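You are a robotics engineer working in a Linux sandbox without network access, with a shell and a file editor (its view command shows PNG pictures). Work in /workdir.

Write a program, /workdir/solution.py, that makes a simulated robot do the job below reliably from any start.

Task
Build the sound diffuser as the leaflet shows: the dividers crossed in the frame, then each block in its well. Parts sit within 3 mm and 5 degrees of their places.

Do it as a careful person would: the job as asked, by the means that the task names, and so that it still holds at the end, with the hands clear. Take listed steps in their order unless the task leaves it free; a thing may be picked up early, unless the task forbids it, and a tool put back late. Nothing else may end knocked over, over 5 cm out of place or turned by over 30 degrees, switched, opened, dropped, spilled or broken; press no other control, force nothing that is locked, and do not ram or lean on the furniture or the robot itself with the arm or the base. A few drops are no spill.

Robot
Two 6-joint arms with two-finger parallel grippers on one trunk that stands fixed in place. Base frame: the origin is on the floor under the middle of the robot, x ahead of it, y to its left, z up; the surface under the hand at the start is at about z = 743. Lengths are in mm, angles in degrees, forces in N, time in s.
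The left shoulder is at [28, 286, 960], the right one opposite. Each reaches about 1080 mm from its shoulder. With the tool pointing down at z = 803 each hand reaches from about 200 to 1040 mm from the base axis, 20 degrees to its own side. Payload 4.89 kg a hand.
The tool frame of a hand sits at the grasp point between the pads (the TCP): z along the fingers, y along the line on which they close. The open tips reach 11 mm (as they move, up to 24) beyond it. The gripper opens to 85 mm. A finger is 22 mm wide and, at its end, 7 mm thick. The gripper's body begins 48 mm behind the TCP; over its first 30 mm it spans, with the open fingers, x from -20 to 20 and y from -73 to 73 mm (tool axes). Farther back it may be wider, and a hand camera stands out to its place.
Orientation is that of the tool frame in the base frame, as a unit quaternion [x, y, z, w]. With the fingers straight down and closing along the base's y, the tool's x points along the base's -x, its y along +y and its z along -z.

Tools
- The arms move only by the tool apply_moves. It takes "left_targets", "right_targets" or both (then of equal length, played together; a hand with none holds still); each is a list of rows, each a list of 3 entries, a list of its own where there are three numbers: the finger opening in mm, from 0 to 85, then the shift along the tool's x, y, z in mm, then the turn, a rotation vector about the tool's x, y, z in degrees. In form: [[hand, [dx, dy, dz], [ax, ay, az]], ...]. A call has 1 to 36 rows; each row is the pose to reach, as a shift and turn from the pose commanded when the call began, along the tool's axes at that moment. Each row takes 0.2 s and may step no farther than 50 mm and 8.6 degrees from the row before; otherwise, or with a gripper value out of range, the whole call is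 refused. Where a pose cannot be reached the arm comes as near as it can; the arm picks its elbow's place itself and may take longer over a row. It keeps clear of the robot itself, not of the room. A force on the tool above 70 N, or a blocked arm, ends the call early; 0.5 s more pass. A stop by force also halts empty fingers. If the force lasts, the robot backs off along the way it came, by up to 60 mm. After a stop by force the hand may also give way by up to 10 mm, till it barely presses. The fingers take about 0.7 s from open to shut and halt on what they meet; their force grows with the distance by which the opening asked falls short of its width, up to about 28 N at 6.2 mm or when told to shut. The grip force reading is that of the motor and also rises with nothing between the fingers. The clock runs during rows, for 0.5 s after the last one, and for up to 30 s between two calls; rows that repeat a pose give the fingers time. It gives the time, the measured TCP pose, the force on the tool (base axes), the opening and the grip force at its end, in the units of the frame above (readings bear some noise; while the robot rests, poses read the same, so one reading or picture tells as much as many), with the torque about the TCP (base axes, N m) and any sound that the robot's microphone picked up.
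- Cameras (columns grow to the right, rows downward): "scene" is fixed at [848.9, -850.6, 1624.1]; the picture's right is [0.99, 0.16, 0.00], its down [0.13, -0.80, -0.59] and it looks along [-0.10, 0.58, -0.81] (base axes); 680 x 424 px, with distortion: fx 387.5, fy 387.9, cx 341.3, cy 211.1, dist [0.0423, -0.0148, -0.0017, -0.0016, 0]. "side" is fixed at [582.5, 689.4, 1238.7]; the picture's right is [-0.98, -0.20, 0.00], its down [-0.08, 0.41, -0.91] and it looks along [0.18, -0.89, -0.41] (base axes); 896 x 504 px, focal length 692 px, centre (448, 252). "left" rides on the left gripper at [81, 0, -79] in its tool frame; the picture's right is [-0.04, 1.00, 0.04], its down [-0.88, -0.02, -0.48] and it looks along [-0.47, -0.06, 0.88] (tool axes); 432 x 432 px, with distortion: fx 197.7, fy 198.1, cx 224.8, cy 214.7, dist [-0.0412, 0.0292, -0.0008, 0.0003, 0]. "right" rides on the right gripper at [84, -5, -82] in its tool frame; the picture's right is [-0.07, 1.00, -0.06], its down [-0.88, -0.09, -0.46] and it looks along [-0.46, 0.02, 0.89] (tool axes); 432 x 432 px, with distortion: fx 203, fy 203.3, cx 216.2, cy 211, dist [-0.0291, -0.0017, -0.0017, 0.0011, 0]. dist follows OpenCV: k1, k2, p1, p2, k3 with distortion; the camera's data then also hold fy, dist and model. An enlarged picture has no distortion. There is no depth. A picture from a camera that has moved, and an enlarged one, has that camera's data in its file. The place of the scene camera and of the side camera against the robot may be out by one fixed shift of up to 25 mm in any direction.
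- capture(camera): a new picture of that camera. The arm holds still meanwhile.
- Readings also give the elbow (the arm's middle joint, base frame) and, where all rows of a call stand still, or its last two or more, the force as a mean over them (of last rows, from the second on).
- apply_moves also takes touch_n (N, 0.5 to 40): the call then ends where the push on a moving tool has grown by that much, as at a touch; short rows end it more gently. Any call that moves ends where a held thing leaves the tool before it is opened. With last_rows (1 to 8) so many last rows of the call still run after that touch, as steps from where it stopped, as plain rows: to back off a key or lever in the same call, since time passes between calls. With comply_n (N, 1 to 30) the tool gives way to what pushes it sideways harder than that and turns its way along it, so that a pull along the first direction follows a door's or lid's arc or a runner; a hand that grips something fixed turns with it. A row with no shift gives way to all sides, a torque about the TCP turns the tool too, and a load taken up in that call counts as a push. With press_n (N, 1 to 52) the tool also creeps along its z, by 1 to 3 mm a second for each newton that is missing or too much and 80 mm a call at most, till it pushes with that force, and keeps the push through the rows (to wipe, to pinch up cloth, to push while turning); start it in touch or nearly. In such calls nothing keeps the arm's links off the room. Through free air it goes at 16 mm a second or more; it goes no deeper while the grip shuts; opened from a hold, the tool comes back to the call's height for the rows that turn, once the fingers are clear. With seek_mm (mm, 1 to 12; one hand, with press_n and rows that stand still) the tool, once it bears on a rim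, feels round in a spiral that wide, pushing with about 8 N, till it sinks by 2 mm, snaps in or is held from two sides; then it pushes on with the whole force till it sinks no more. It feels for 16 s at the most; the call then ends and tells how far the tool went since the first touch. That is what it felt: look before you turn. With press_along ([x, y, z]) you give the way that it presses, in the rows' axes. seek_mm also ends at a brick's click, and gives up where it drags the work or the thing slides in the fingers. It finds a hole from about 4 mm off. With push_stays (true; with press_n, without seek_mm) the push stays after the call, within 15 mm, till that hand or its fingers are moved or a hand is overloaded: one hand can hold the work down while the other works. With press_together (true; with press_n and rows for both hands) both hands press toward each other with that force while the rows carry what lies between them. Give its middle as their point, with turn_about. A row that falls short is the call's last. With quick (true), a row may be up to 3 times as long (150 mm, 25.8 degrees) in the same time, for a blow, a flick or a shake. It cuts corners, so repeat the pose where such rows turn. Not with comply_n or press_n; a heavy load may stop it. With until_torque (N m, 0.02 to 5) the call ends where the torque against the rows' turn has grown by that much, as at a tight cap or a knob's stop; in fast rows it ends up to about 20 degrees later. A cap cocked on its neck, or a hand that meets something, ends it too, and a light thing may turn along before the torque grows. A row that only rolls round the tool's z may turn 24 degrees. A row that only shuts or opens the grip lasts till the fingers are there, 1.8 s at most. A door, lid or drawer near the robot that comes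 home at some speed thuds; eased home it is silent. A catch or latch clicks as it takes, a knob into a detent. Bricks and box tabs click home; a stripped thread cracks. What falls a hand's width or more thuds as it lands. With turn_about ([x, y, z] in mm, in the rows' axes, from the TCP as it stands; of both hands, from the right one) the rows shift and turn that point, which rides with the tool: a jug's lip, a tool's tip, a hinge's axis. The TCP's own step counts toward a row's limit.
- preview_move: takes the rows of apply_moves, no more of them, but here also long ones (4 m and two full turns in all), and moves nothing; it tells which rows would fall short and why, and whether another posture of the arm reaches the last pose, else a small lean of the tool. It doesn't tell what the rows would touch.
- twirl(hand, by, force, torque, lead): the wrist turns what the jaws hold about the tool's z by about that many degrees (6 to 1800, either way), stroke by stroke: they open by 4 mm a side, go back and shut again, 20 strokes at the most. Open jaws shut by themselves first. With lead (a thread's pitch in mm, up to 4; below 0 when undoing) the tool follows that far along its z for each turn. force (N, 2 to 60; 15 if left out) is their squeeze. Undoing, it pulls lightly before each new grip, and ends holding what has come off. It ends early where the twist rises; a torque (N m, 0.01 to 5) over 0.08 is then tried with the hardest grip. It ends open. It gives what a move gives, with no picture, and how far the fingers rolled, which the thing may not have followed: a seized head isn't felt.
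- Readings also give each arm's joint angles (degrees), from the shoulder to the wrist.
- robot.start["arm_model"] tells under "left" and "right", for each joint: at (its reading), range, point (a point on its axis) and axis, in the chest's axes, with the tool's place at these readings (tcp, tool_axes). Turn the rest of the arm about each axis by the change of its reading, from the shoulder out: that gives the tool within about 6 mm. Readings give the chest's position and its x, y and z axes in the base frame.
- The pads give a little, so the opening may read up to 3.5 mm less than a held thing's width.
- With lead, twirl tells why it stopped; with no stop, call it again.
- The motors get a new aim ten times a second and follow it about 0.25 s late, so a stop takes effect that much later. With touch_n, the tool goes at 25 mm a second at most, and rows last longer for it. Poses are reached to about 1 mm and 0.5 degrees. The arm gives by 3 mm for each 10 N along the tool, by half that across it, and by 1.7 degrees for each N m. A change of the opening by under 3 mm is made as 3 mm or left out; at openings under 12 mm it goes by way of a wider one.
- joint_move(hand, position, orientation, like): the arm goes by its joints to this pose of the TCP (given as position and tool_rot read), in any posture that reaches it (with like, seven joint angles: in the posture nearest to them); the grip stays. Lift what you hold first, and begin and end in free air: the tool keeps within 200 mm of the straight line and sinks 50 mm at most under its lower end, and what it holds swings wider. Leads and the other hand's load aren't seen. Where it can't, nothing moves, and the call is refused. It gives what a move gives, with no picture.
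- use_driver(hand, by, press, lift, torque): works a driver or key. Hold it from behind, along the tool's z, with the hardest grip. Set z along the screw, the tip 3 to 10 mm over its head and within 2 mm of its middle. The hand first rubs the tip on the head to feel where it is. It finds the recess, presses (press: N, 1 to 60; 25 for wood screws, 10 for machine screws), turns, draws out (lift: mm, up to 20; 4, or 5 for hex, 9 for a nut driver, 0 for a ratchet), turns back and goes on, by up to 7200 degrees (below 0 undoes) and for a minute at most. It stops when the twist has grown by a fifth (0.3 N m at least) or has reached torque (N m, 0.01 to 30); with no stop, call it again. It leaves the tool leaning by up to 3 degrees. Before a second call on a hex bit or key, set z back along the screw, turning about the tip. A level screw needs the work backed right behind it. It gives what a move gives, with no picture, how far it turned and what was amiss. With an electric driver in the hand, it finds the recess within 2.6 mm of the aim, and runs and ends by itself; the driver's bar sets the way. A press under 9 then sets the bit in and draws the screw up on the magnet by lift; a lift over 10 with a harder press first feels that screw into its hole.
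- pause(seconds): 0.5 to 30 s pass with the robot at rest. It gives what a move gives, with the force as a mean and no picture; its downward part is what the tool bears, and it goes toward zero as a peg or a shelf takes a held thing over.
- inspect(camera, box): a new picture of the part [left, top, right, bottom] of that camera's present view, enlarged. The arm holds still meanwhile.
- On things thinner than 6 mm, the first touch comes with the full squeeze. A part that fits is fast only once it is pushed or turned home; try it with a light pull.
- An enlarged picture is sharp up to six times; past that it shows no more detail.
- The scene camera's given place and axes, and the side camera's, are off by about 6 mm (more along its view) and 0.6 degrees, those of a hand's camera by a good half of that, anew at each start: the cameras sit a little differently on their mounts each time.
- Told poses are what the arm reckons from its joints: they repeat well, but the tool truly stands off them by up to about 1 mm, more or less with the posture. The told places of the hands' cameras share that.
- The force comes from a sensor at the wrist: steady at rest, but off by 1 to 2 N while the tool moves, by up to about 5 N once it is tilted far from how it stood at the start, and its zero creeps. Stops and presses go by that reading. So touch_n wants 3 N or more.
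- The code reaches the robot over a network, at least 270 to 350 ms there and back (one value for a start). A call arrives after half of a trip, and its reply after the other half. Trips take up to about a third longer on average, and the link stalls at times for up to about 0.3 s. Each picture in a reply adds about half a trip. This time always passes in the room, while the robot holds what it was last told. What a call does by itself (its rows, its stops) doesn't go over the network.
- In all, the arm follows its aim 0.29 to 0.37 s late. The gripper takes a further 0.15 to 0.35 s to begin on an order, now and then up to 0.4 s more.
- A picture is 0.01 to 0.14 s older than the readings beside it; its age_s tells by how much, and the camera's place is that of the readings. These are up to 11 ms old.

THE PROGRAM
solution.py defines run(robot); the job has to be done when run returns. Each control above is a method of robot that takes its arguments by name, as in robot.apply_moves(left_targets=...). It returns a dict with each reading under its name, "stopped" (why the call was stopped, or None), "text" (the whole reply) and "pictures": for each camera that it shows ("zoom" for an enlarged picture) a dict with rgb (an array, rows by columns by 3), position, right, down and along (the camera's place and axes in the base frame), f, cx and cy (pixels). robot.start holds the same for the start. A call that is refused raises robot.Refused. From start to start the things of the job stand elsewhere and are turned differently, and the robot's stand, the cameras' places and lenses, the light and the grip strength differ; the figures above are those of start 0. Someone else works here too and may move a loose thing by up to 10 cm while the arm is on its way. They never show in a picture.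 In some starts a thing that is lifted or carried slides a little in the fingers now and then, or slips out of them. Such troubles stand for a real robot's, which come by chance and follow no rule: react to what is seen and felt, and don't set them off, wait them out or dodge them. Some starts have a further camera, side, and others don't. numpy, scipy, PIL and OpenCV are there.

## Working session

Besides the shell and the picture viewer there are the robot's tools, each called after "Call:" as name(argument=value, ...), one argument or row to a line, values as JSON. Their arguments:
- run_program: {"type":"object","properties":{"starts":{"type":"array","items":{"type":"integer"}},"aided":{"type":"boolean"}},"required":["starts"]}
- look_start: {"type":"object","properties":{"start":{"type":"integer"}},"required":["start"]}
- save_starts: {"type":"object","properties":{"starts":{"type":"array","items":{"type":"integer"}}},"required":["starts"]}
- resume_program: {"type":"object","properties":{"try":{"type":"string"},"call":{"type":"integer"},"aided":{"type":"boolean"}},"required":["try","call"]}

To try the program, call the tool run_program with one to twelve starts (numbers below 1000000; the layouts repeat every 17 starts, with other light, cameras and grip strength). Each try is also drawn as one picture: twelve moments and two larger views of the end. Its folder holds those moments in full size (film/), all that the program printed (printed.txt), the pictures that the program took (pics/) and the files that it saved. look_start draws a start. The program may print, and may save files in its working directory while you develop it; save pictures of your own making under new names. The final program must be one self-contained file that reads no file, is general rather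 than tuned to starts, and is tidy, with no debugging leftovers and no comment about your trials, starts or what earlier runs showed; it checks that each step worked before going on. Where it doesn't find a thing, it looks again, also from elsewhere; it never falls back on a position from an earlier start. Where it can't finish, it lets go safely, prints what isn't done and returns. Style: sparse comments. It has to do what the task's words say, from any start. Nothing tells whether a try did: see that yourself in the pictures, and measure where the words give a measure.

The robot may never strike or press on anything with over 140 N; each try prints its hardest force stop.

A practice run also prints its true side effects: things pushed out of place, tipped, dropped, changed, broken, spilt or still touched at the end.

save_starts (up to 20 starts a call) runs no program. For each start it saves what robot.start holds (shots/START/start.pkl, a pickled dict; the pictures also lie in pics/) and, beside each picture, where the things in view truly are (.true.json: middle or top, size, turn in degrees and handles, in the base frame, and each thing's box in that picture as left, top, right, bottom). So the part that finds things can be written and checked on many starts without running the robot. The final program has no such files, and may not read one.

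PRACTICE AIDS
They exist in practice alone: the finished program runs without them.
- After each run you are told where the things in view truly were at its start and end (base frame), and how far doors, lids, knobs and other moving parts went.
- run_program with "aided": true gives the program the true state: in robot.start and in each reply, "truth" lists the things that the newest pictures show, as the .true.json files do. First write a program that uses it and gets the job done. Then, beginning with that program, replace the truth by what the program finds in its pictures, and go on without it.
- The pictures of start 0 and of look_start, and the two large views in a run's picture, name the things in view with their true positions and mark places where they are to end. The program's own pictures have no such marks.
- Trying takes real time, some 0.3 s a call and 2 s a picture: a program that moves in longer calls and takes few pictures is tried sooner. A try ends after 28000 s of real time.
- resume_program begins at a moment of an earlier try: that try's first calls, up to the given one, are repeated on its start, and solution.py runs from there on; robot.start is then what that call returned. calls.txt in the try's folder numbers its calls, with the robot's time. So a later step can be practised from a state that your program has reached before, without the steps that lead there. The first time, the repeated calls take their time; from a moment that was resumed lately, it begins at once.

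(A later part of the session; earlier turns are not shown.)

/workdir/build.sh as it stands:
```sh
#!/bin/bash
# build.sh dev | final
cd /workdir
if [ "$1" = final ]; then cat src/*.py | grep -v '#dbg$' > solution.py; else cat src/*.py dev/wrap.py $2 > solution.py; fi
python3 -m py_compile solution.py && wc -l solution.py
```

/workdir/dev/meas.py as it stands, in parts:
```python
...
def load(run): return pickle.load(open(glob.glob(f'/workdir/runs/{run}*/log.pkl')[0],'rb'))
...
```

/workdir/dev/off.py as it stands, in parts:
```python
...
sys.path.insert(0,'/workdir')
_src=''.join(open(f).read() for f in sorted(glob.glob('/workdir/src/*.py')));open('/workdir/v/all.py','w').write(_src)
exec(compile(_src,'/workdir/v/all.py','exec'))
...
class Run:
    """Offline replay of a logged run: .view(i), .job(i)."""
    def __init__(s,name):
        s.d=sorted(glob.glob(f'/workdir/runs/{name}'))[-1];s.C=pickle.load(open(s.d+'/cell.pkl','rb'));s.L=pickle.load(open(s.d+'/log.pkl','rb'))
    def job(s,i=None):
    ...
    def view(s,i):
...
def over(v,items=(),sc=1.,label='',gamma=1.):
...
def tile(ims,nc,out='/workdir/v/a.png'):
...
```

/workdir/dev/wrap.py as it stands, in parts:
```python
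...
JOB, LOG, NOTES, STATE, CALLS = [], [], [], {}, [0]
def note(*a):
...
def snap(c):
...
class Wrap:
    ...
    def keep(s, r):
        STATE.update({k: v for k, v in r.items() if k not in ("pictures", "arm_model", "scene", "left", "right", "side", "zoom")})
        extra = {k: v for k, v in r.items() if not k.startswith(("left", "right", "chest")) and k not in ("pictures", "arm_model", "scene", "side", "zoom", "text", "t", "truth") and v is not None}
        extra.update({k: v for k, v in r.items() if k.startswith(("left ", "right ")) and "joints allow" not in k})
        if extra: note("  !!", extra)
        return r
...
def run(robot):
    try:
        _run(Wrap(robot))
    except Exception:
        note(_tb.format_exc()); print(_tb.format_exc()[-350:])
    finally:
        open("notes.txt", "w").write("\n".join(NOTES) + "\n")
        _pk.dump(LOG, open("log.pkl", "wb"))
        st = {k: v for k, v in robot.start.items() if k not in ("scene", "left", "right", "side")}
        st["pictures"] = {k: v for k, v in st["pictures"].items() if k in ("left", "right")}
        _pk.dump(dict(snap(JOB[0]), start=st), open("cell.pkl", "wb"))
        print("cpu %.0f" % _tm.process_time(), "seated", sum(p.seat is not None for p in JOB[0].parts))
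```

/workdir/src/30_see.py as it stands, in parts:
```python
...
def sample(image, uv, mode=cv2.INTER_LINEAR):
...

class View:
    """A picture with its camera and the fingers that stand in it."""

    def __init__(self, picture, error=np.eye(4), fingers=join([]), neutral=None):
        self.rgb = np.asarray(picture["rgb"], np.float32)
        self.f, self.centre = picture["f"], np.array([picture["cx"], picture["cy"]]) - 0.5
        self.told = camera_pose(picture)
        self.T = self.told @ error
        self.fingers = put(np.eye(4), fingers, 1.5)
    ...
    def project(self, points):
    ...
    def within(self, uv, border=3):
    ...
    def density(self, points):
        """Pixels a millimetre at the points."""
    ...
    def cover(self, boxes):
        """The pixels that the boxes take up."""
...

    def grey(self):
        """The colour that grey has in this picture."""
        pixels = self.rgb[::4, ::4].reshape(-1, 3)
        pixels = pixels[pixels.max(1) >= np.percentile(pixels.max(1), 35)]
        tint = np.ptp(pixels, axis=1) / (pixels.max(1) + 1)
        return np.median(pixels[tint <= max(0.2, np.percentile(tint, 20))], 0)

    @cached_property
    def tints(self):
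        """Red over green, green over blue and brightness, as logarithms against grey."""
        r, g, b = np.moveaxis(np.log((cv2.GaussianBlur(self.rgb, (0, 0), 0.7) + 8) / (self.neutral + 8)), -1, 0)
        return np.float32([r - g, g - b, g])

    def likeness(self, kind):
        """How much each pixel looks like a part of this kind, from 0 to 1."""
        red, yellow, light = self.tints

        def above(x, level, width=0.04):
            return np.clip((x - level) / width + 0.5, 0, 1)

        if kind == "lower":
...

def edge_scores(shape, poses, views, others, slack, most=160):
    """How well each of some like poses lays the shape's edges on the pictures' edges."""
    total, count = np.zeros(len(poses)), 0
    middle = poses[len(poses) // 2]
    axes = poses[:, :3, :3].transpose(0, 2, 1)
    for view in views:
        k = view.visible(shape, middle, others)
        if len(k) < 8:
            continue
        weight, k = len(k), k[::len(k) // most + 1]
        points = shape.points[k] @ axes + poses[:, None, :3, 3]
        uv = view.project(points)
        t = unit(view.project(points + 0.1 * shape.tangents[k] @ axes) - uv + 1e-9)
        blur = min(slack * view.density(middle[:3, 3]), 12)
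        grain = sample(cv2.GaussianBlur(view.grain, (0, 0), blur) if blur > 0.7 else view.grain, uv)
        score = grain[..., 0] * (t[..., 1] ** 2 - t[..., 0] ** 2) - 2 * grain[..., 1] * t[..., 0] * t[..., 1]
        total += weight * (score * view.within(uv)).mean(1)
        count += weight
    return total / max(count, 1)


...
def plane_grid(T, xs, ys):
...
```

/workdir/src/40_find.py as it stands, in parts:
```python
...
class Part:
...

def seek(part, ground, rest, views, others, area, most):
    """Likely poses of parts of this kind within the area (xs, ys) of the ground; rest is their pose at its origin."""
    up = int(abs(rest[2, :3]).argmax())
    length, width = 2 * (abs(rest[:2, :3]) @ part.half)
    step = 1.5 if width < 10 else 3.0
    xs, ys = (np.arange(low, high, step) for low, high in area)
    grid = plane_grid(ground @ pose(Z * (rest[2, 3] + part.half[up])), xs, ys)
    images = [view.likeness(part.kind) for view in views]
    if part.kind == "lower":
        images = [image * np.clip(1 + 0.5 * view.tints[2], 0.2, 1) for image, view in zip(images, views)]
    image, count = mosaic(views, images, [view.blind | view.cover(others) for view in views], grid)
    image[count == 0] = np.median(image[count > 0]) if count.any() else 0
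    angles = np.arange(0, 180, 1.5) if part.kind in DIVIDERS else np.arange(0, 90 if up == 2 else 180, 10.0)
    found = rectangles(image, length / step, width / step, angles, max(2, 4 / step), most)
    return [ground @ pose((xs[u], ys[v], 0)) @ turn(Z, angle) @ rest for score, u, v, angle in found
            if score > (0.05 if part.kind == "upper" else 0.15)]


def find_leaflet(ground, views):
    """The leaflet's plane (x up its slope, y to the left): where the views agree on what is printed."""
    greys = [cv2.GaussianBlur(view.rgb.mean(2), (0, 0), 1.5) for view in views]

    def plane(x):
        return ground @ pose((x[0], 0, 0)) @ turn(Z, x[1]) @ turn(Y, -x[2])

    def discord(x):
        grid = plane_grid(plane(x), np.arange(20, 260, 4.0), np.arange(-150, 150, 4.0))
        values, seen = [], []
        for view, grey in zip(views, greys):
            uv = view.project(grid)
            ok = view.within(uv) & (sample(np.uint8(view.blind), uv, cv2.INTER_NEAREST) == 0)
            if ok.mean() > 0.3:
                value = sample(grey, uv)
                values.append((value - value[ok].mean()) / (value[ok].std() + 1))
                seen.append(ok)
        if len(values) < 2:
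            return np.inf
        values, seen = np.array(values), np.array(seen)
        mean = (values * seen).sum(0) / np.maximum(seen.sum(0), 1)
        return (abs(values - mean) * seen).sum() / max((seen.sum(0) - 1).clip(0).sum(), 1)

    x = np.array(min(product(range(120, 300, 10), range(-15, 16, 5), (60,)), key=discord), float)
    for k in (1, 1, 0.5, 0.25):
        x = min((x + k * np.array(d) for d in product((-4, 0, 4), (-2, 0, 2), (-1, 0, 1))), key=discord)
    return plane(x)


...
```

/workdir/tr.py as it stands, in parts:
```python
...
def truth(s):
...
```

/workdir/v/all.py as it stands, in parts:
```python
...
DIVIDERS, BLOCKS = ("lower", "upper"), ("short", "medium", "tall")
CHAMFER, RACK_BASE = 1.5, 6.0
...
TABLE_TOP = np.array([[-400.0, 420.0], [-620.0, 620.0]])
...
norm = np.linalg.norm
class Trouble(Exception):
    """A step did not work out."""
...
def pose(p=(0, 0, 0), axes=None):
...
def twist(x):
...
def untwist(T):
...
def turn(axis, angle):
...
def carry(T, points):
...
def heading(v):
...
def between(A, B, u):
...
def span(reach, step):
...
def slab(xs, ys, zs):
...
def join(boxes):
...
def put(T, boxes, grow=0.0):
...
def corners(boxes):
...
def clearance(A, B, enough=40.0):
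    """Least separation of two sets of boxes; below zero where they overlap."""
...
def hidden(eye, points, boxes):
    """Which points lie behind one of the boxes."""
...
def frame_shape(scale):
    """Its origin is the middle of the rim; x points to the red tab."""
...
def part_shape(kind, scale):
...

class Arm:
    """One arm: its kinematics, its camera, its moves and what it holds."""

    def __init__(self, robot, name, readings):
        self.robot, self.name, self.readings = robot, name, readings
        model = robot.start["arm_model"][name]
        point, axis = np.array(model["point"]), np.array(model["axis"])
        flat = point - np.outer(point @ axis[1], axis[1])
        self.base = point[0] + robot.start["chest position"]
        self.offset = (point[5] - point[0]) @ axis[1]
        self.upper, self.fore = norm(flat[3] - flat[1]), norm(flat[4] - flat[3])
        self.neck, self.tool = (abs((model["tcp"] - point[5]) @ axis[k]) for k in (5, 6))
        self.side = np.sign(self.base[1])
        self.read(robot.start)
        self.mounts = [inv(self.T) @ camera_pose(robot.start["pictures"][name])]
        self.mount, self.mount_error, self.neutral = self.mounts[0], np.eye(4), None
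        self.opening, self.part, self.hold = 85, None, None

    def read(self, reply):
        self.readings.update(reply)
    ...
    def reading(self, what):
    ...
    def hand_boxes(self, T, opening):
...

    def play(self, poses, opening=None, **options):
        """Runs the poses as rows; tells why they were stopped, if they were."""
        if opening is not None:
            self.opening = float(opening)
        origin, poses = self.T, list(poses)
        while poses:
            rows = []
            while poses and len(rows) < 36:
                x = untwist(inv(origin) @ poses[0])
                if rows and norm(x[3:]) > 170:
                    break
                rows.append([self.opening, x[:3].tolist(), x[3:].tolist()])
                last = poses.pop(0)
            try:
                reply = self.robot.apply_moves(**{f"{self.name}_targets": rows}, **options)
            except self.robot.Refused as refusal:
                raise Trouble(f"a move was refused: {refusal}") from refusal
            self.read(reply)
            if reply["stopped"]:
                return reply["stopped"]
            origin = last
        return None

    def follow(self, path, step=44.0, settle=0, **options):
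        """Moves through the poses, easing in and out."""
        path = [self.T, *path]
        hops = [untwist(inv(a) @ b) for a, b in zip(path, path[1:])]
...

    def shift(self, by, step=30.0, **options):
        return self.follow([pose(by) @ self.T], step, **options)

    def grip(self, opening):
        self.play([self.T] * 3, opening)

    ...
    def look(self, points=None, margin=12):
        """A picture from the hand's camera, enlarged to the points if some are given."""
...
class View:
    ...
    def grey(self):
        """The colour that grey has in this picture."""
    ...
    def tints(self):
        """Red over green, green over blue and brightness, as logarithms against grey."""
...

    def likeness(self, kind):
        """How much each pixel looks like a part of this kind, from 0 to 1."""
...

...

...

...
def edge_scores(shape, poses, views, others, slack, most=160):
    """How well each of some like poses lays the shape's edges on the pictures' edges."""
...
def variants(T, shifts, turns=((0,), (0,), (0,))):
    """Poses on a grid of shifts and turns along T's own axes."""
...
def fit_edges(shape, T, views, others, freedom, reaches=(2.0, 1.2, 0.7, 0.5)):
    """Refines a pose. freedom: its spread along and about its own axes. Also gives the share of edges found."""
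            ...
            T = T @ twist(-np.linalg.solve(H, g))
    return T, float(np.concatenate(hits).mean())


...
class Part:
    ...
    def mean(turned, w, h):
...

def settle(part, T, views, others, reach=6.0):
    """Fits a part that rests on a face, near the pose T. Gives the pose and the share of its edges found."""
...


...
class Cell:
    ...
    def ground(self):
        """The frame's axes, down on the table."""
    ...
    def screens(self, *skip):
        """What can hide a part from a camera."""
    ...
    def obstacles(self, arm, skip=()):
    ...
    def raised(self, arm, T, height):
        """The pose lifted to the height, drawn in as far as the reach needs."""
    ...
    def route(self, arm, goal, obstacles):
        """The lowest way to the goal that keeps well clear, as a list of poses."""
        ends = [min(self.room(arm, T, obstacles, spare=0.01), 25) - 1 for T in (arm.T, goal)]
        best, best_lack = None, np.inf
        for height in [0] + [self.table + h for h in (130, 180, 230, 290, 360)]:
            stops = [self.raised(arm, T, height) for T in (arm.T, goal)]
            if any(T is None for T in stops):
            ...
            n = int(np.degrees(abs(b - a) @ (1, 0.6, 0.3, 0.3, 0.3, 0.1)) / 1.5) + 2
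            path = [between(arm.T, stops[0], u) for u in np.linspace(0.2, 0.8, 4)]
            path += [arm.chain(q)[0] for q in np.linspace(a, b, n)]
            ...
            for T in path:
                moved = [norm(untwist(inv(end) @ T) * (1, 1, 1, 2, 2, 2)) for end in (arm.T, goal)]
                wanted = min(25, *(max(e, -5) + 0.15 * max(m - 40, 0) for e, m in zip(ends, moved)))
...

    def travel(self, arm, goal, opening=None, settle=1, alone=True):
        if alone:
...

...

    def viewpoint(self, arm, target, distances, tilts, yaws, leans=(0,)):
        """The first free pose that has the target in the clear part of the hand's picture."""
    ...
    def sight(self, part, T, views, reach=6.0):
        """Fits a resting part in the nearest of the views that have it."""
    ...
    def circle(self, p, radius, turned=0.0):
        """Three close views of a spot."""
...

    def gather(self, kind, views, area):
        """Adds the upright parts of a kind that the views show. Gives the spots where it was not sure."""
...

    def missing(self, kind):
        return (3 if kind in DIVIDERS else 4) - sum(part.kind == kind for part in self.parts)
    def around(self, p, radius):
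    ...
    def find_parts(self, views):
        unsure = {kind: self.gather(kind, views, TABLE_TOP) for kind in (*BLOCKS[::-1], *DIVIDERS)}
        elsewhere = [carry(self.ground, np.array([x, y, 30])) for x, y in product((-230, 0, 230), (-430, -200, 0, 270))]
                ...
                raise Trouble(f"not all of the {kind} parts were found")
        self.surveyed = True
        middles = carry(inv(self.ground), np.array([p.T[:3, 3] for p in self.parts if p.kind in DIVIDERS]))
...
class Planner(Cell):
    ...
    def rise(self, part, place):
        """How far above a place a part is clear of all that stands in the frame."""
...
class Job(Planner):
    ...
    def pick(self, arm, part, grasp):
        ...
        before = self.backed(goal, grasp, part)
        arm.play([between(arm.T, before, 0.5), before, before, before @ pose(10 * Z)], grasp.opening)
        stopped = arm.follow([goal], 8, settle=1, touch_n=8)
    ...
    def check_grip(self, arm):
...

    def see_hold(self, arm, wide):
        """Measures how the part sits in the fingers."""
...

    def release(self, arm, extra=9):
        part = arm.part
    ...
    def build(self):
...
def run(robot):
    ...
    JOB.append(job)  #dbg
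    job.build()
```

View /workdir/v/a.png

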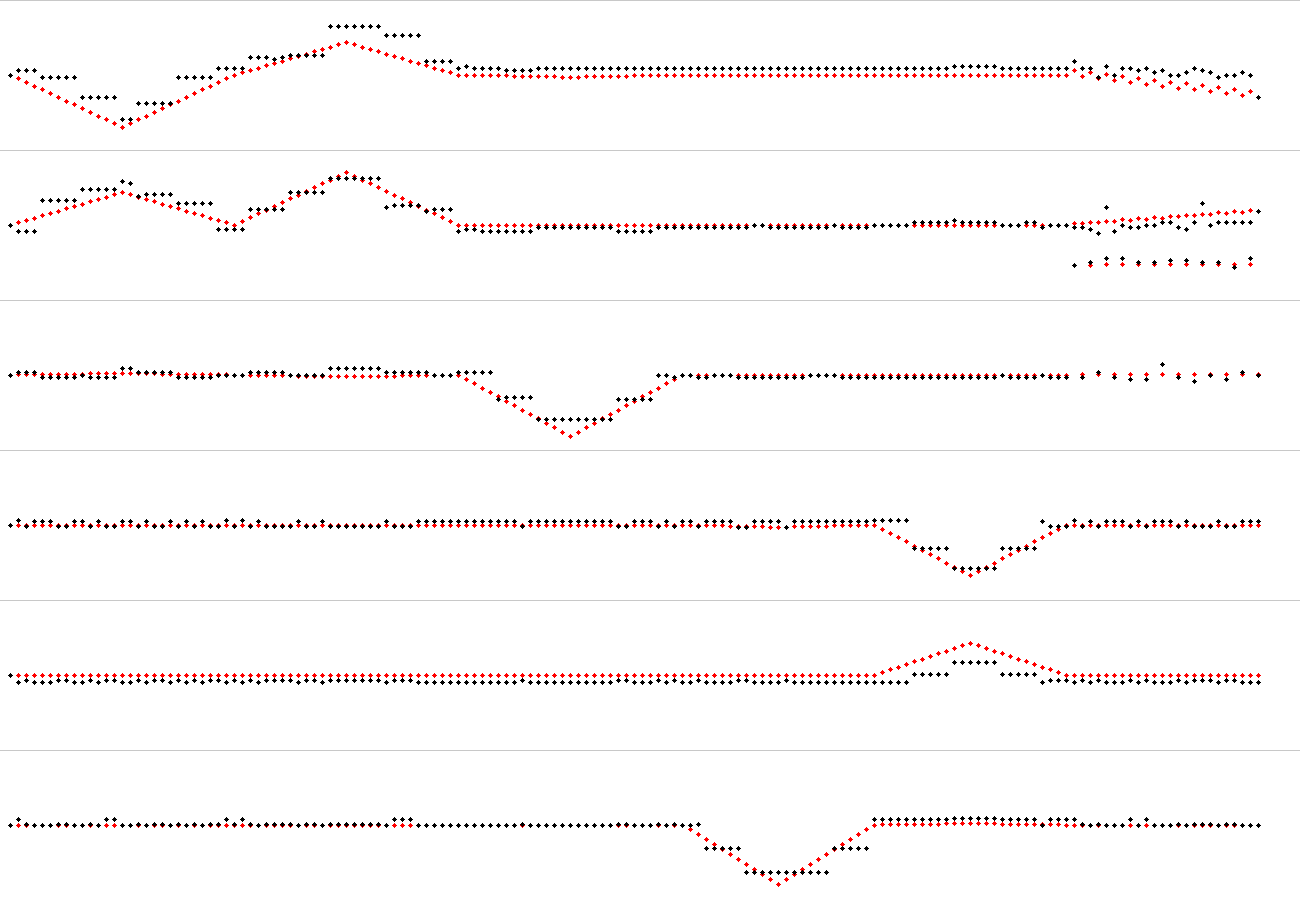

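```bash
cd /workdir && grep "sunk stopped" runs/008_start4/notes.txt; cat > dev/t1.py <<'E'
exec(open('/workdir/dev/off.py').read())
r=Run('008_start1');c=r.job()
ims=[]
for i in (15,16,18):
    v=r.view(i);print(v.neutral,v.grey())
    ims+=[over(v,[(part_shape('short',c.scale),pose(t['centre'])@turn(Z,t['yaw']),join([])) for t in truth(1) if 'short' in t['name']][:1],label=i)]
for i in (15,16,18):
    ims.append(cv2.cvtColor(np.uint8(255*r.view(i).likeness('short')),cv2.COLOR_GRAY2BGR))
tile(ims,3)
E
python3 dev/t1.py
```

```text
 330.9 c201 p79  sunk stopped in row 13 (left hand): the force on the tool changed by as much as was asked; the commanded pose now lies on the row's line, as far along as the tool got [ 0.79 -0.23  0.85] [0.05 0.1  0.  ] left 2.3
[179. 166. 162.] [166. 153. 150.]
[179. 166. 162.] [156. 144. 141.]
[179. 166. 162.] [167. 155. 152.]
```

View /workdir/v/a.png

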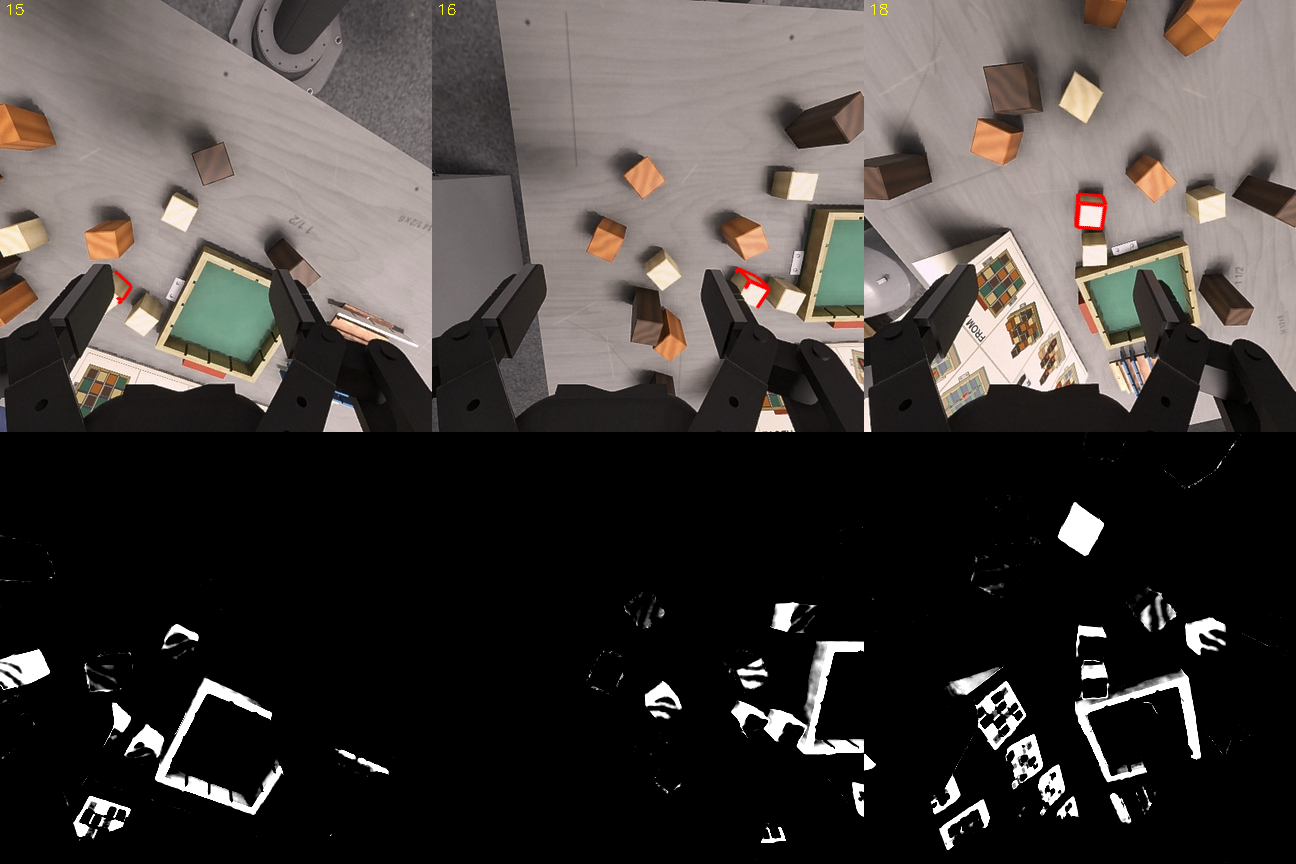

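```bash
cd /workdir && python3 - <<'E'
p='src/40_find.py';s=open(p).read()
old=s[s.index("def seek("):s.index("def find_leaflet")]
new='''def seek(part, ground, rest, views, others, area, most):
    """Poses within the area (xs, ys) of the ground where the views show the outline of the part's top.

    rest is the part's pose at the ground's origin."""
    up = int(abs(rest[2, :3]).argmax())
    length, width = 2 * (abs(rest[:2, :3]) @ part.half)
    step = 1.25 if width < 10 else 2.0
    xs, ys = (np.arange(low, high, step) for low, high in area)
    grid = plane_grid(ground @ pose(Z * (rest[2, 3] + part.half[up])), xs, ys)
    total, weights = 0, 0.15
    for view in views:
        uv = view.project(grid)
        free = sample(np.uint8(view.blind | view.cover(others)), uv, cv2.INTER_NEAREST) == 0
        weight = np.float32(free * view.within(uv) * np.minimum(view.density(grid), 1))[..., None]
        smooth = cv2.GaussianBlur(view.rgb, (0, 0), max(0.4, 0.4 * step * view.f / 350))
        total, weights = total + weight * grain(sample(smooth, uv)), weights + weight
    field = total / weights
    u, v = np.arange(0.25, length / 2, 0.5), np.arange(0.25, width / 2, 0.5)
    beyond = length / 2 + 2 + u[:len(u) // 5]
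    quarter = np.vstack([np.c_[u, 0 * u + width / 2], np.c_[0 * v + length / 2, v], np.c_[beyond, 0 * beyond + width / 2]])
    outline = np.vstack([quarter * signs for signs in product((-1, 1), repeat=2)]) / step
    signs = np.tile(np.where(np.arange(len(quarter)) < len(u), -1, 1), 4) / (4 * (len(u) + len(v)))
    radius = int(norm(outline, axis=1).max()) + 1
    best, best_angle = np.zeros(grid.shape[:2], np.float32), np.zeros(grid.shape[:2])
    for angle in np.arange(0, 90 if abs(length - width) < 1 else 180, 200 / length):
        a = np.radians(angle)
        kernel = np.zeros((2 * radius + 1,) * 2, np.float32)
        columns, rows = np.int32((outline @ turn(Z, angle)[:2, :2].T).round() + radius).T
        np.add.at(kernel, (rows, columns), signs)
        score = cv2.filter2D(field @ np.float32([np.cos(2 * a), np.sin(2 * a)]), -1, kernel, borderType=cv2.BORDER_CONSTANT)
        best_angle[score > best] = angle
        best = np.maximum(best, score)
    found = []
    while len(found) < most and best.max() > 0.12:
        column, row = cv2.minMaxLoc(best)[3]
        found.append(ground @ pose((xs[column], ys[row], 0)) @ turn(Z, best_angle[row, column]) @ rest)
        SC.append(best.max())  #dbg
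        size = 1.5 * length / step, max(1.3 * width, 22) / step
        cv2.fillConvexPoly(best, np.int32(cv2.boxPoints(((column, row), size, best_angle[row, column]))), 0)
    return found


SC = []  #dbg
'''
s=s.replace(old,new)
open(p,'w').write(s)
p='src/30_see.py';s=open(p).read()
old=s[s.index('    @cached_property\n    def grain'):s.index("def edge_scores")]
s=s.replace(old,'''    @cached_property
    def grain(self):
        return grain(self.rgb)


''')
s=s.replace('''class View:''','''def grain(rgb):
    """Edge directions as doubled angles, their strength levelled off."""
    smooth = cv2.GaussianBlur(np.log(rgb + 25), (0, 0), 0.9)
    gy, gx = np.gradient(smooth, axis=(0, 1))
    xx, yy, xy = (np.einsum("ijk,ijk->ij", a, b) for a, b in ((gx, gx), (gy, gy), (gx, gy)))
    return np.dstack([xx - yy, 2 * xy]) / (xx + yy + 0.04 ** 2)[..., None]


class View:''')
s=s.replace('''        grain = sample(cv2.GaussianBlur(view.grain, (0, 0), blur) if blur > 0.7 else view.grain, uv)
        score = grain[..., 0] * (t[..., 1] ** 2 - t[..., 0] ** 2) - 2 * grain[..., 1] * t[..., 0] * t[..., 1]''','''        field = sample(cv2.GaussianBlur(view.grain, (0, 0), blur) if blur > 0.7 else view.grain, uv)
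        score = field[..., 0] * (t[..., 1] ** 2 - t[..., 0] ** 2) - 2 * field[..., 1] * t[..., 0] * t[..., 1]''')
open(p,'w').write(s)
E
cat > dev/t_seek.py <<'E'
exec(open('/workdir/dev/off.py').read())
for name in sys.argv[1:]:
    d=glob.glob('runs/'+name)[0];s=int(d.split('start')[-1])
    C=pickle.load(open(d+'/cell.pkl','rb'));L=pickle.load(open(d+'/log.pkl','rb'))
    class R: start=C['start']
    c=Job(R);c.frame,c.scale=C['frame'],C['scale']
    r=Run(name);views=[r.view(i) for i in range(1,min(19,len(L)))]
    c.leaflet=C['leaflet'] if '008' in name else put(c.ground@pose((190 if s!=5 else 133,0,0))@turn(Y,-60),slab((0,320),(-150,250),(-6,0)))
    tr=[t for t in truth(s%17)]
    for kind in ('tall','medium','short','lower'):
        p=Part(kind,None,c.scale);t0=time.time();SC.clear()
        rest=pose(Z*(p.half[2]+(RACK_BASE*c.scale if kind in DIVIDERS else 0)))
        Ts=seek(p,c.ground,rest,views,c.screens(),TABLE_TOP,7 if kind in BLOCKS else 10);t1=time.time()-t0
        o=[]
        for T,sc in zip(Ts,SC):
            t=min(tr,key=lambda t:norm(T[:2,3]-t['centre'][:2]));e=norm(T[:2,3]-t['centre'][:2])
            o.append('%.2f/%.2f%s'%(sc,c.sight(p,T,views)[1],t['name'][0]+'%.0f'%e if e<25 else '-'))
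        print(s,kind[0],*o,'%.0fs'%t1)
E
python3 dev/t_seek.py 008_start1 008_start4 007_start13 007_start16 007_start8
```

```text
1 t 0.69/0.90t1 0.66/0.85- 0.65/0.85- 0.48/0.90t4 0.40/0.47- 0.39/0.26- 0.39/0.42- 1s
1 m 0.74/0.89m2 0.67/0.84m3 0.65/0.84m1 0.64/0.82m1 0.44/0.48- 0.38/0.41- 0.36/0.43- 1s
1 s 0.85/0.81s2 0.84/0.72s1 0.83/0.79s1 0.79/0.78s1 0.42/0.41- 0.40/0.31- 0.35/0.59m10 1s
1 l 0.86/0.79u1 0.85/0.84u2 0.83/0.74u1 0.75/0.83l2 0.75/0.90l1 0.74/0.85l2 0.65/0.39- 0.57/0.55- 0.55/0.49l16 0.52/1.00- 6s
4 t 0.70/0.90- 0.69/0.86t2 0.63/0.90t4 0.61/0.88- 0.36/0.48- 0.36/0.49- 0.34/0.43- 1s
4 m 0.75/0.87m2 0.72/0.81m2 0.71/0.86m2 0.70/0.90m4 0.40/0.37- 0.36/0.39- 0.35/0.39- 1s
4 s 0.80/0.80s2 0.78/0.85s3 0.78/0.78s3 0.73/0.82s2 0.40/0.48- 0.40/0.54- 0.33/0.52m10 1s
4 l 0.86/0.81u1 0.85/0.76u1 0.82/0.78u2 0.74/0.83l3 0.72/0.82l1 0.70/0.86l1 0.63/0.47- 0.63/0.50- 0.54/0.53u17 0.54/0.55l15 6sTraceback (most recent call last):
  File "/workdir/dev/t_seek.py", line 7, in <module>
    r=Run(name);views=[r.view(i) for i in range(1,min(19,len(L)))]
                       ~~~~~~^^^
  File "<string>", line 23, in view
KeyError: 'arms'
```

```bash
cd /workdir && cat > dev/ed.py <<'E'
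import glob
def sub(old,new,n=1):
    hits=[(p,open(p).read()) for p in sorted(glob.glob('/workdir/src/*.py'))]
    hits=[(p,s) for p,s in hits if old in s]
    assert sum(s.count(old) for p,s in hits)==n,(old[:70],[(p,s.count(old)) for p,s in hits])
    for p,s in hits: open(p,'w').write(s.replace(old,new))
def cut(a,b,new):
    """replace from marker a up to (not including) marker b (None: end of file)"""
    hits=[(p,open(p).read()) for p in sorted(glob.glob('/workdir/src/*.py'))]
    hits=[(p,s) for p,s in hits if a in s]
    assert len(hits)==1 and hits[0][1].count(a)==1,(a,[p for p,s in hits])
    p,s=hits[0];i=s.index(a);j=len(s) if b is None else s.index(b,i+1)
    open(p,'w').write(s[:i]+new+s[j:])
E
python3 - <<'E'
exec(open('dev/ed.py').read())
# --- aim tracking
sub('''        self.opening, self.part, self.hold = 85, None, None
''','''        self.opening, self.part, self.hold = 85, None, None
        self.aim, self.doubt = self.T, np.diag(SCATTER ** 2)
''')
sub('''class Arm:
''','''SCATTER = np.array([0.4, 0.4, 0.4, 0.2, 0.2, 0.2])


class Arm:
''')
cut('''    def play(self''','''    def follow(''','''    def retarget(self, aim, spread):
        """Carries the commanded pose, and the doubt about it, along a move."""
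        back = inv(aim) @ self.aim
        A = np.kron(np.eye(2), back[:3, :3])
        A[:3, 3:] = np.radians(np.cross(back[:3, 3], back[:3, :3].T).T)
        self.aim, self.doubt = aim, A @ self.doubt @ A.T + np.diag((spread * SCATTER) ** 2)

    def trim(self):
        """In free air the tool scatters about the commanded pose, which tells that pose. False if it was far off."""
        miss, total = untwist(inv(self.aim) @ self.T), self.doubt + np.diag(SCATTER ** 2)
        TRIMS.append(miss)  #dbg
        if miss @ np.linalg.solve(total, miss) > 45:
            note("far off", miss, self.readings["text"][:300])  #dbg
            self.aim, self.doubt = self.T, np.diag((2 * SCATTER) ** 2)
            return False
        gain = self.doubt @ np.linalg.inv(total)
        self.aim, self.doubt = self.aim @ twist(gain @ miss), self.doubt - gain @ self.doubt
        return True

    def play(self, poses, opening=None, **options):
        """Runs the poses as rows; tells why they were stopped, if they were."""
        if opening is not None:
            self.opening = float(opening)
        poses = list(poses)
        while poses:
            rows, path = [], [self.aim]
            while poses and len(rows) < 36:
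                x = untwist(inv(self.aim) @ poses[0])
                if rows and norm(x[3:]) > 170:
                    break
                rows.append([self.opening, x[:3].tolist(), x[3:].tolist()])
                path.append(twist(untwist(poses.pop(0))))
            try:
                reply = self.robot.apply_moves(**{f"{self.name}_targets": rows}, **options)
            except self.robot.Refused as refusal:
                raise Trouble(f"a move was refused: {refusal}") from refusal
            self.read(reply)
            if reply["stopped"]:
                way = [between(a, b, u) for a, b in zip(path, path[1:]) for u in np.linspace(0, 1, 30)]
                self.retarget(min(way, key=lambda T: norm(untwist(inv(T) @ self.T) / SCATTER)), 0.5)
                if norm(untwist(inv(self.aim) @ self.T) / SCATTER) > 12:
                    self.trim()
                return reply["stopped"]
            self.retarget(path[-1], 0.01)
        return None

''')
sub("path = [self.T, *path]","path = [self.aim, *path]")
sub("return self.follow([pose(by) @ self.T], step, **options)","return self.follow([pose(by) @ self.aim], step, **options)")
sub("self.play([self.T] * 3, opening)","self.play([self.aim] * 3, opening)")
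sub("for T in (arm.T, goal)]\n        best, best_lack","for T in (arm.aim, goal)]\n        best, best_lack")
sub("stops = [self.raised(arm, T, height) for T in (arm.T, goal)]","stops = [self.raised(arm, T, height) for T in (arm.aim, goal)]")
sub("path = [between(arm.T, stops[0], u)","path = [between(arm.aim, stops[0], u)")
sub("for end in (arm.T, goal)]","for end in (arm.aim, goal)]")
cut("    def travel(","    def viewpoint(",'''    def travel(self, arm, goal, opening=None, alone=True):
        if alone:
            self.park(self.other(arm))
        for _ in range(2):
            path = self.route(arm, goal, self.obstacles(arm))
            if path is None:
                raise Trouble(f"the {arm.name} arm has no free way")
            stopped = arm.follow(path, opening=opening, settle=1)
            if stopped:
                raise Trouble(f"the {arm.name} arm was stopped on its way: {stopped}")
            if arm.trim():
                return

    def park(self, arm):
        """Puts the hand out of the way, with its camera on the frame."""
        p = arm.base + (410, arm.side * 40, 90)
        if norm(arm.aim[:3, 3] - p) > 20:
            sight = X - Z if self.frame is None else self.frame[:3, 3] - p
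            tilt = np.degrees(np.arctan2(norm(sight[:2]), -sight[2])) - 33
            self.travel(arm, pose(p) @ turn(Z, heading(sight)) @ turn(Y, -tilt) @ DOWN, None if arm.part else 85, False)

''')
# --- colours
cut("    def likeness(","    @cached_property\n    def blind","")
cut("    def gather(","    def missing(",'''    def gather(self, views, area):
        """Adds the upright parts that the views show. Gives the spots where it was not sure."""
        fits, unsure = [], []
        for kinds in (DIVIDERS, *zip(BLOCKS)):
            parts, wanted = [Part(kind, None, self.scale) for kind in kinds], sum(map(self.missing, kinds))
            rest = pose(Z * (parts[0].half[2] + (RACK_BASE * self.scale if kinds == DIVIDERS else 0)))
            for T in seek(parts[0], self.ground, rest, views, self.screens(), area, wanted + 2) if wanted else ():
                for part in parts:
                    if has_colour(part, T, views, self.screens()):
                        fits.append((*self.sight(part, T, views), part.kind))
        note("gather", *["%s%.2f" % (kind[0], share) for _, share, kind in fits])  #dbg
        for T, share, kind in sorted(fits, key=lambda fit: -fit[1]):
            found = Part(kind, T, self.scale)
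            if self.missing(kind) and clearance(found.boxes, self.screens()) > -2:
                found.T, share = self.sight(found, T, views, 1.5)
                if share > 0.65:
                    self.parts.append(found)
                else:
                    unsure.append(T[:3, 3])
        return unsure

''')
cut("        unsure = {kind: self.gather","        self.surveyed = True",'''        elsewhere = [carry(self.ground, np.array([x, y, 30])) for x, y in product((230, 0, -230), (-430, -200, 0, 270))]
        for p in self.gather(views, TABLE_TOP)[:4] + elsewhere:
            if any(map(self.missing, SIZES)):
                self.gather(self.circle(p, 130), self.around(p, 190))
        if any(map(self.missing, SIZES)):
            raise Trouble("not all of the parts were found")
''')
sub('''def settle(''','''def has_colour(part, T, views, others):
    """Whether what the views show in the part's place could have the part's colour."""
    inside = put(T, part.block, -0.8)
    pixels = np.hstack([view.tints[:, view.cover(inside) & ~view.blind] for view in views
                        if not hidden(view.eye, T[None, :3, 3], others).any()] + [np.zeros((3, 0))])
    if pixels.shape[1] < 20:
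        return False
    red, yellow, light = np.median(pixels, 1)
    COLS.append((part.kind, T[:3, 3], red, yellow, light))  #dbg
    return {"lower": red + yellow < -0.2, "upper": red + yellow > -0.2 and red < 0.2 and light > -0.7,
            "short": red < 0.22 and light > -0.7, "medium": red > 0.15, "tall": red > 0.03 and light < 0}[part.kind]


def settle(''')
sub("SC = []  #dbg\n","SC, COLS, TRIMS = [], [], []  #dbg\n")
sub('''    return T, float(np.concatenate(hits).mean())''','''    hits = np.concatenate(hits)
    return T, hits.sum() / max(len(hits), 25)''')
# --- job
sub('''arm.play([between(arm.T, before, 0.5), before''','''arm.play([between(arm.aim, before, 0.5), before''')
cut("    def see_hold(","    def release(",'''    def see_hold(self, arm, wide, more=()):
        """Measures how the part sits in the fingers."""
        part = arm.part
        self.check_grip(arm)
        points = carry(arm.hold, part.shape.points)
        if part.kind in DIVIDERS and abs(arm.hold[1, 1]) > 0.7:
            points = points[points[:, 0] > 0]
        views = [arm.look(carry(arm.T, points), 25 if wide else 12), *more]
        others = self.screens(part)
        held = abs(arm.hold[1, :3]) > 0.7
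        freedom = np.r_[np.where(held, 0.3, 5), np.where(held, 5, 0.15)]
        pads = pose(15 * Z)
        T, share = fit_edges(part.shape, arm.T @ arm.hold, views, others, freedom, (1.5, 0.8, 0.5, 0.3))
        if share < (0.9 if wide else 0.75):
            poses = variants(arm.T @ pads, (span(6, 1.5), (0,), span(9, 1.5)), ((0,), span(12, 1.5), (0,))) @ inv(pads) @ arm.hold
            for k in np.argsort(-edge_scores(part.shape, poses, views, others, 0.5))[:3]:
                other, more = fit_edges(part.shape, poses[k], views, others, freedom, (1.5, 0.8, 0.5, 0.3))
                if more > share + 0.02:
                    T, share = other, more
        note(" hold%d %.2f" % (len(views), share), untwist(inv(pads) @ inv(arm.T) @ T @ inv(arm.hold) @ pads), "gap", arm.gap)  #dbg
        if share > 0.35:
            arm.hold = inv(arm.T) @ T
        part.T = arm.T @ arm.hold
        return share

    def see_frame(self, arm, points=np.zeros((0, 3))):
        """A view of the frame, and the small shift that lays the known frame on the one that it shows."""
        view = arm.look(np.vstack([carry(self.frame, CORNERS * (OUTER, OUTER, 0) * self.scale), points]), 6)
        other = self.other(arm)
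        view.fingers = join([view.fingers, put(np.eye(4), other.hand_boxes(other.T, other.gap), 2.5)])
        others = join(put(p.T, p.block, 1.5) for p in self.parts if p.T is not None)
        T, share = fit_edges(frame_shape(self.scale), self.frame, [view], others, (1, 1, 0.7, 0.05, 0.05, 0.2),
                             (3, 2, 1.2, 0.7, 0.4))
        note(" frame %s %.2f" % (arm.name, share), untwist(inv(self.frame) @ T))  #dbg
        return (view, T @ inv(self.frame)) if share > 0.5 else (None, np.eye(4))

    def watch(self, arm, part, shift):
        """What the other hand sees of a part at the frame, in this arm's terms: a list of no or one view."""
        view, theirs = self.see_frame(self.other(arm), corners(part.boxes))
        if view is None:
            return []
        view.T = shift @ inv(theirs) @ view.T
        return [view]

    def height_left(self, arm, place, shift):
        """How far the held part's highest corner is still above its place."""
        self.check_grip(arm)
        self.see_hold(arm, False, self.watch(arm, arm.part, shift))
        note("  off", untwist(inv(shift @ place) @ arm.part.T), arm.reading("wrist_force"))  #dbg
        return (corners(arm.part.boxes) - corners(put(shift @ place, arm.part.block)))[:, 2].max()

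    def wiggle(self, arm, radius):
        """Circles under a light push so that a part which stands on an edge drops in."""
        middle, a = pose(-1.5 * Z) @ arm.aim, np.radians(np.arange(0, 720, 45))
        sizes = radius * np.linspace(0.6, 1, len(a))
        arm.play([pose(r * np.array([np.cos(b), np.sin(b), 0])) @ middle for b, r in zip(a, sizes)] + [middle] * 2)

    def insert(self, arm, seat, place):
        part, depth = arm.part, WALL * self.scale
        clear = self.rise(part, seat)
        self.travel(arm, pose(Z * clear) @ place @ inv(arm.hold))

        def tool(height):
            return shift @ pose(Z * height) @ place @ inv(arm.hold)

        for attempt in range(5):
            self.check_grip(arm)
            shift = self.see_frame(arm)[1]
            self.see_hold(arm, True, self.watch(arm, part, shift))
            arm.follow([tool(clear), tool(depth + 4)], 14, settle=1)
            self.check_grip(arm)
            shift = self.see_frame(arm)[1]
            self.height_left(arm, place, shift)
            arm.trim()
            arm.play([tool(depth + h) for h in (5, 4, 2.5, 1, -0.5, -2, -3.2, -4.5, -4.5)])
            left = self.height_left(arm, place, shift)
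            if left > depth - 2 and attempt:
                self.wiggle(arm, 0.8 + 0.4 * attempt)
                left = self.height_left(arm, place, shift)
            for push in range(3):
                if not 1.5 < left < depth - 2:
                    break
                if push:
                    self.wiggle(arm, 0.8 + 0.4 * push)
                stopped = arm.follow([tool(-1.0)], 3, settle=2, touch_n=6)
                left = self.height_left(arm, place, shift)
                note(" sunk", attempt, push, bool(stopped), "left %.1f" % left)  #dbg
            if left < 2.5:
                break
            note(" BLOCKED", attempt, left)  #dbg
            arm.follow([tool(clear)], 8, settle=1)
        else:
            raise Trouble(f"a {part.kind} part does not go into its place")
        self.release(arm)
        part.T, part.seat = place, seat
        arm.shift(Z * 40)
        view = arm.look(corners(part.boxes), 20)
        T, share = fit_edges(part.shape, shift @ place, [view] + self.watch(arm, part, shift), self.screens(part), (2, 2, 2, 1, 1, 1))
        note(" placed %.2f" % share, untwist(inv(shift @ place) @ T))  #dbg

''')
sub('''    job.build()''','''    try:
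        job.build()
    except Trouble as trouble:
        note("TROUBLE", trouble)  #dbg
        print(trouble)
        for arm in job.arms:  #dbg
            arm.look()  #dbg''')
E
python3 - <<'E'
p='/workdir/dev/wrap.py';s=open(p).read()
s=s.replace('dict(snap(JOB[0]), start=st)','dict(snap(JOB[0]), start=st, cols=COLS, trims=TRIMS)')
s=s.replace('''        if extra: note("  !!", extra)''','''        if extra: note("  !!", str(extra)[:260])''')
open(p,'w').write(s)
E
./build.sh dev
```

```text
1582 solution.py
```

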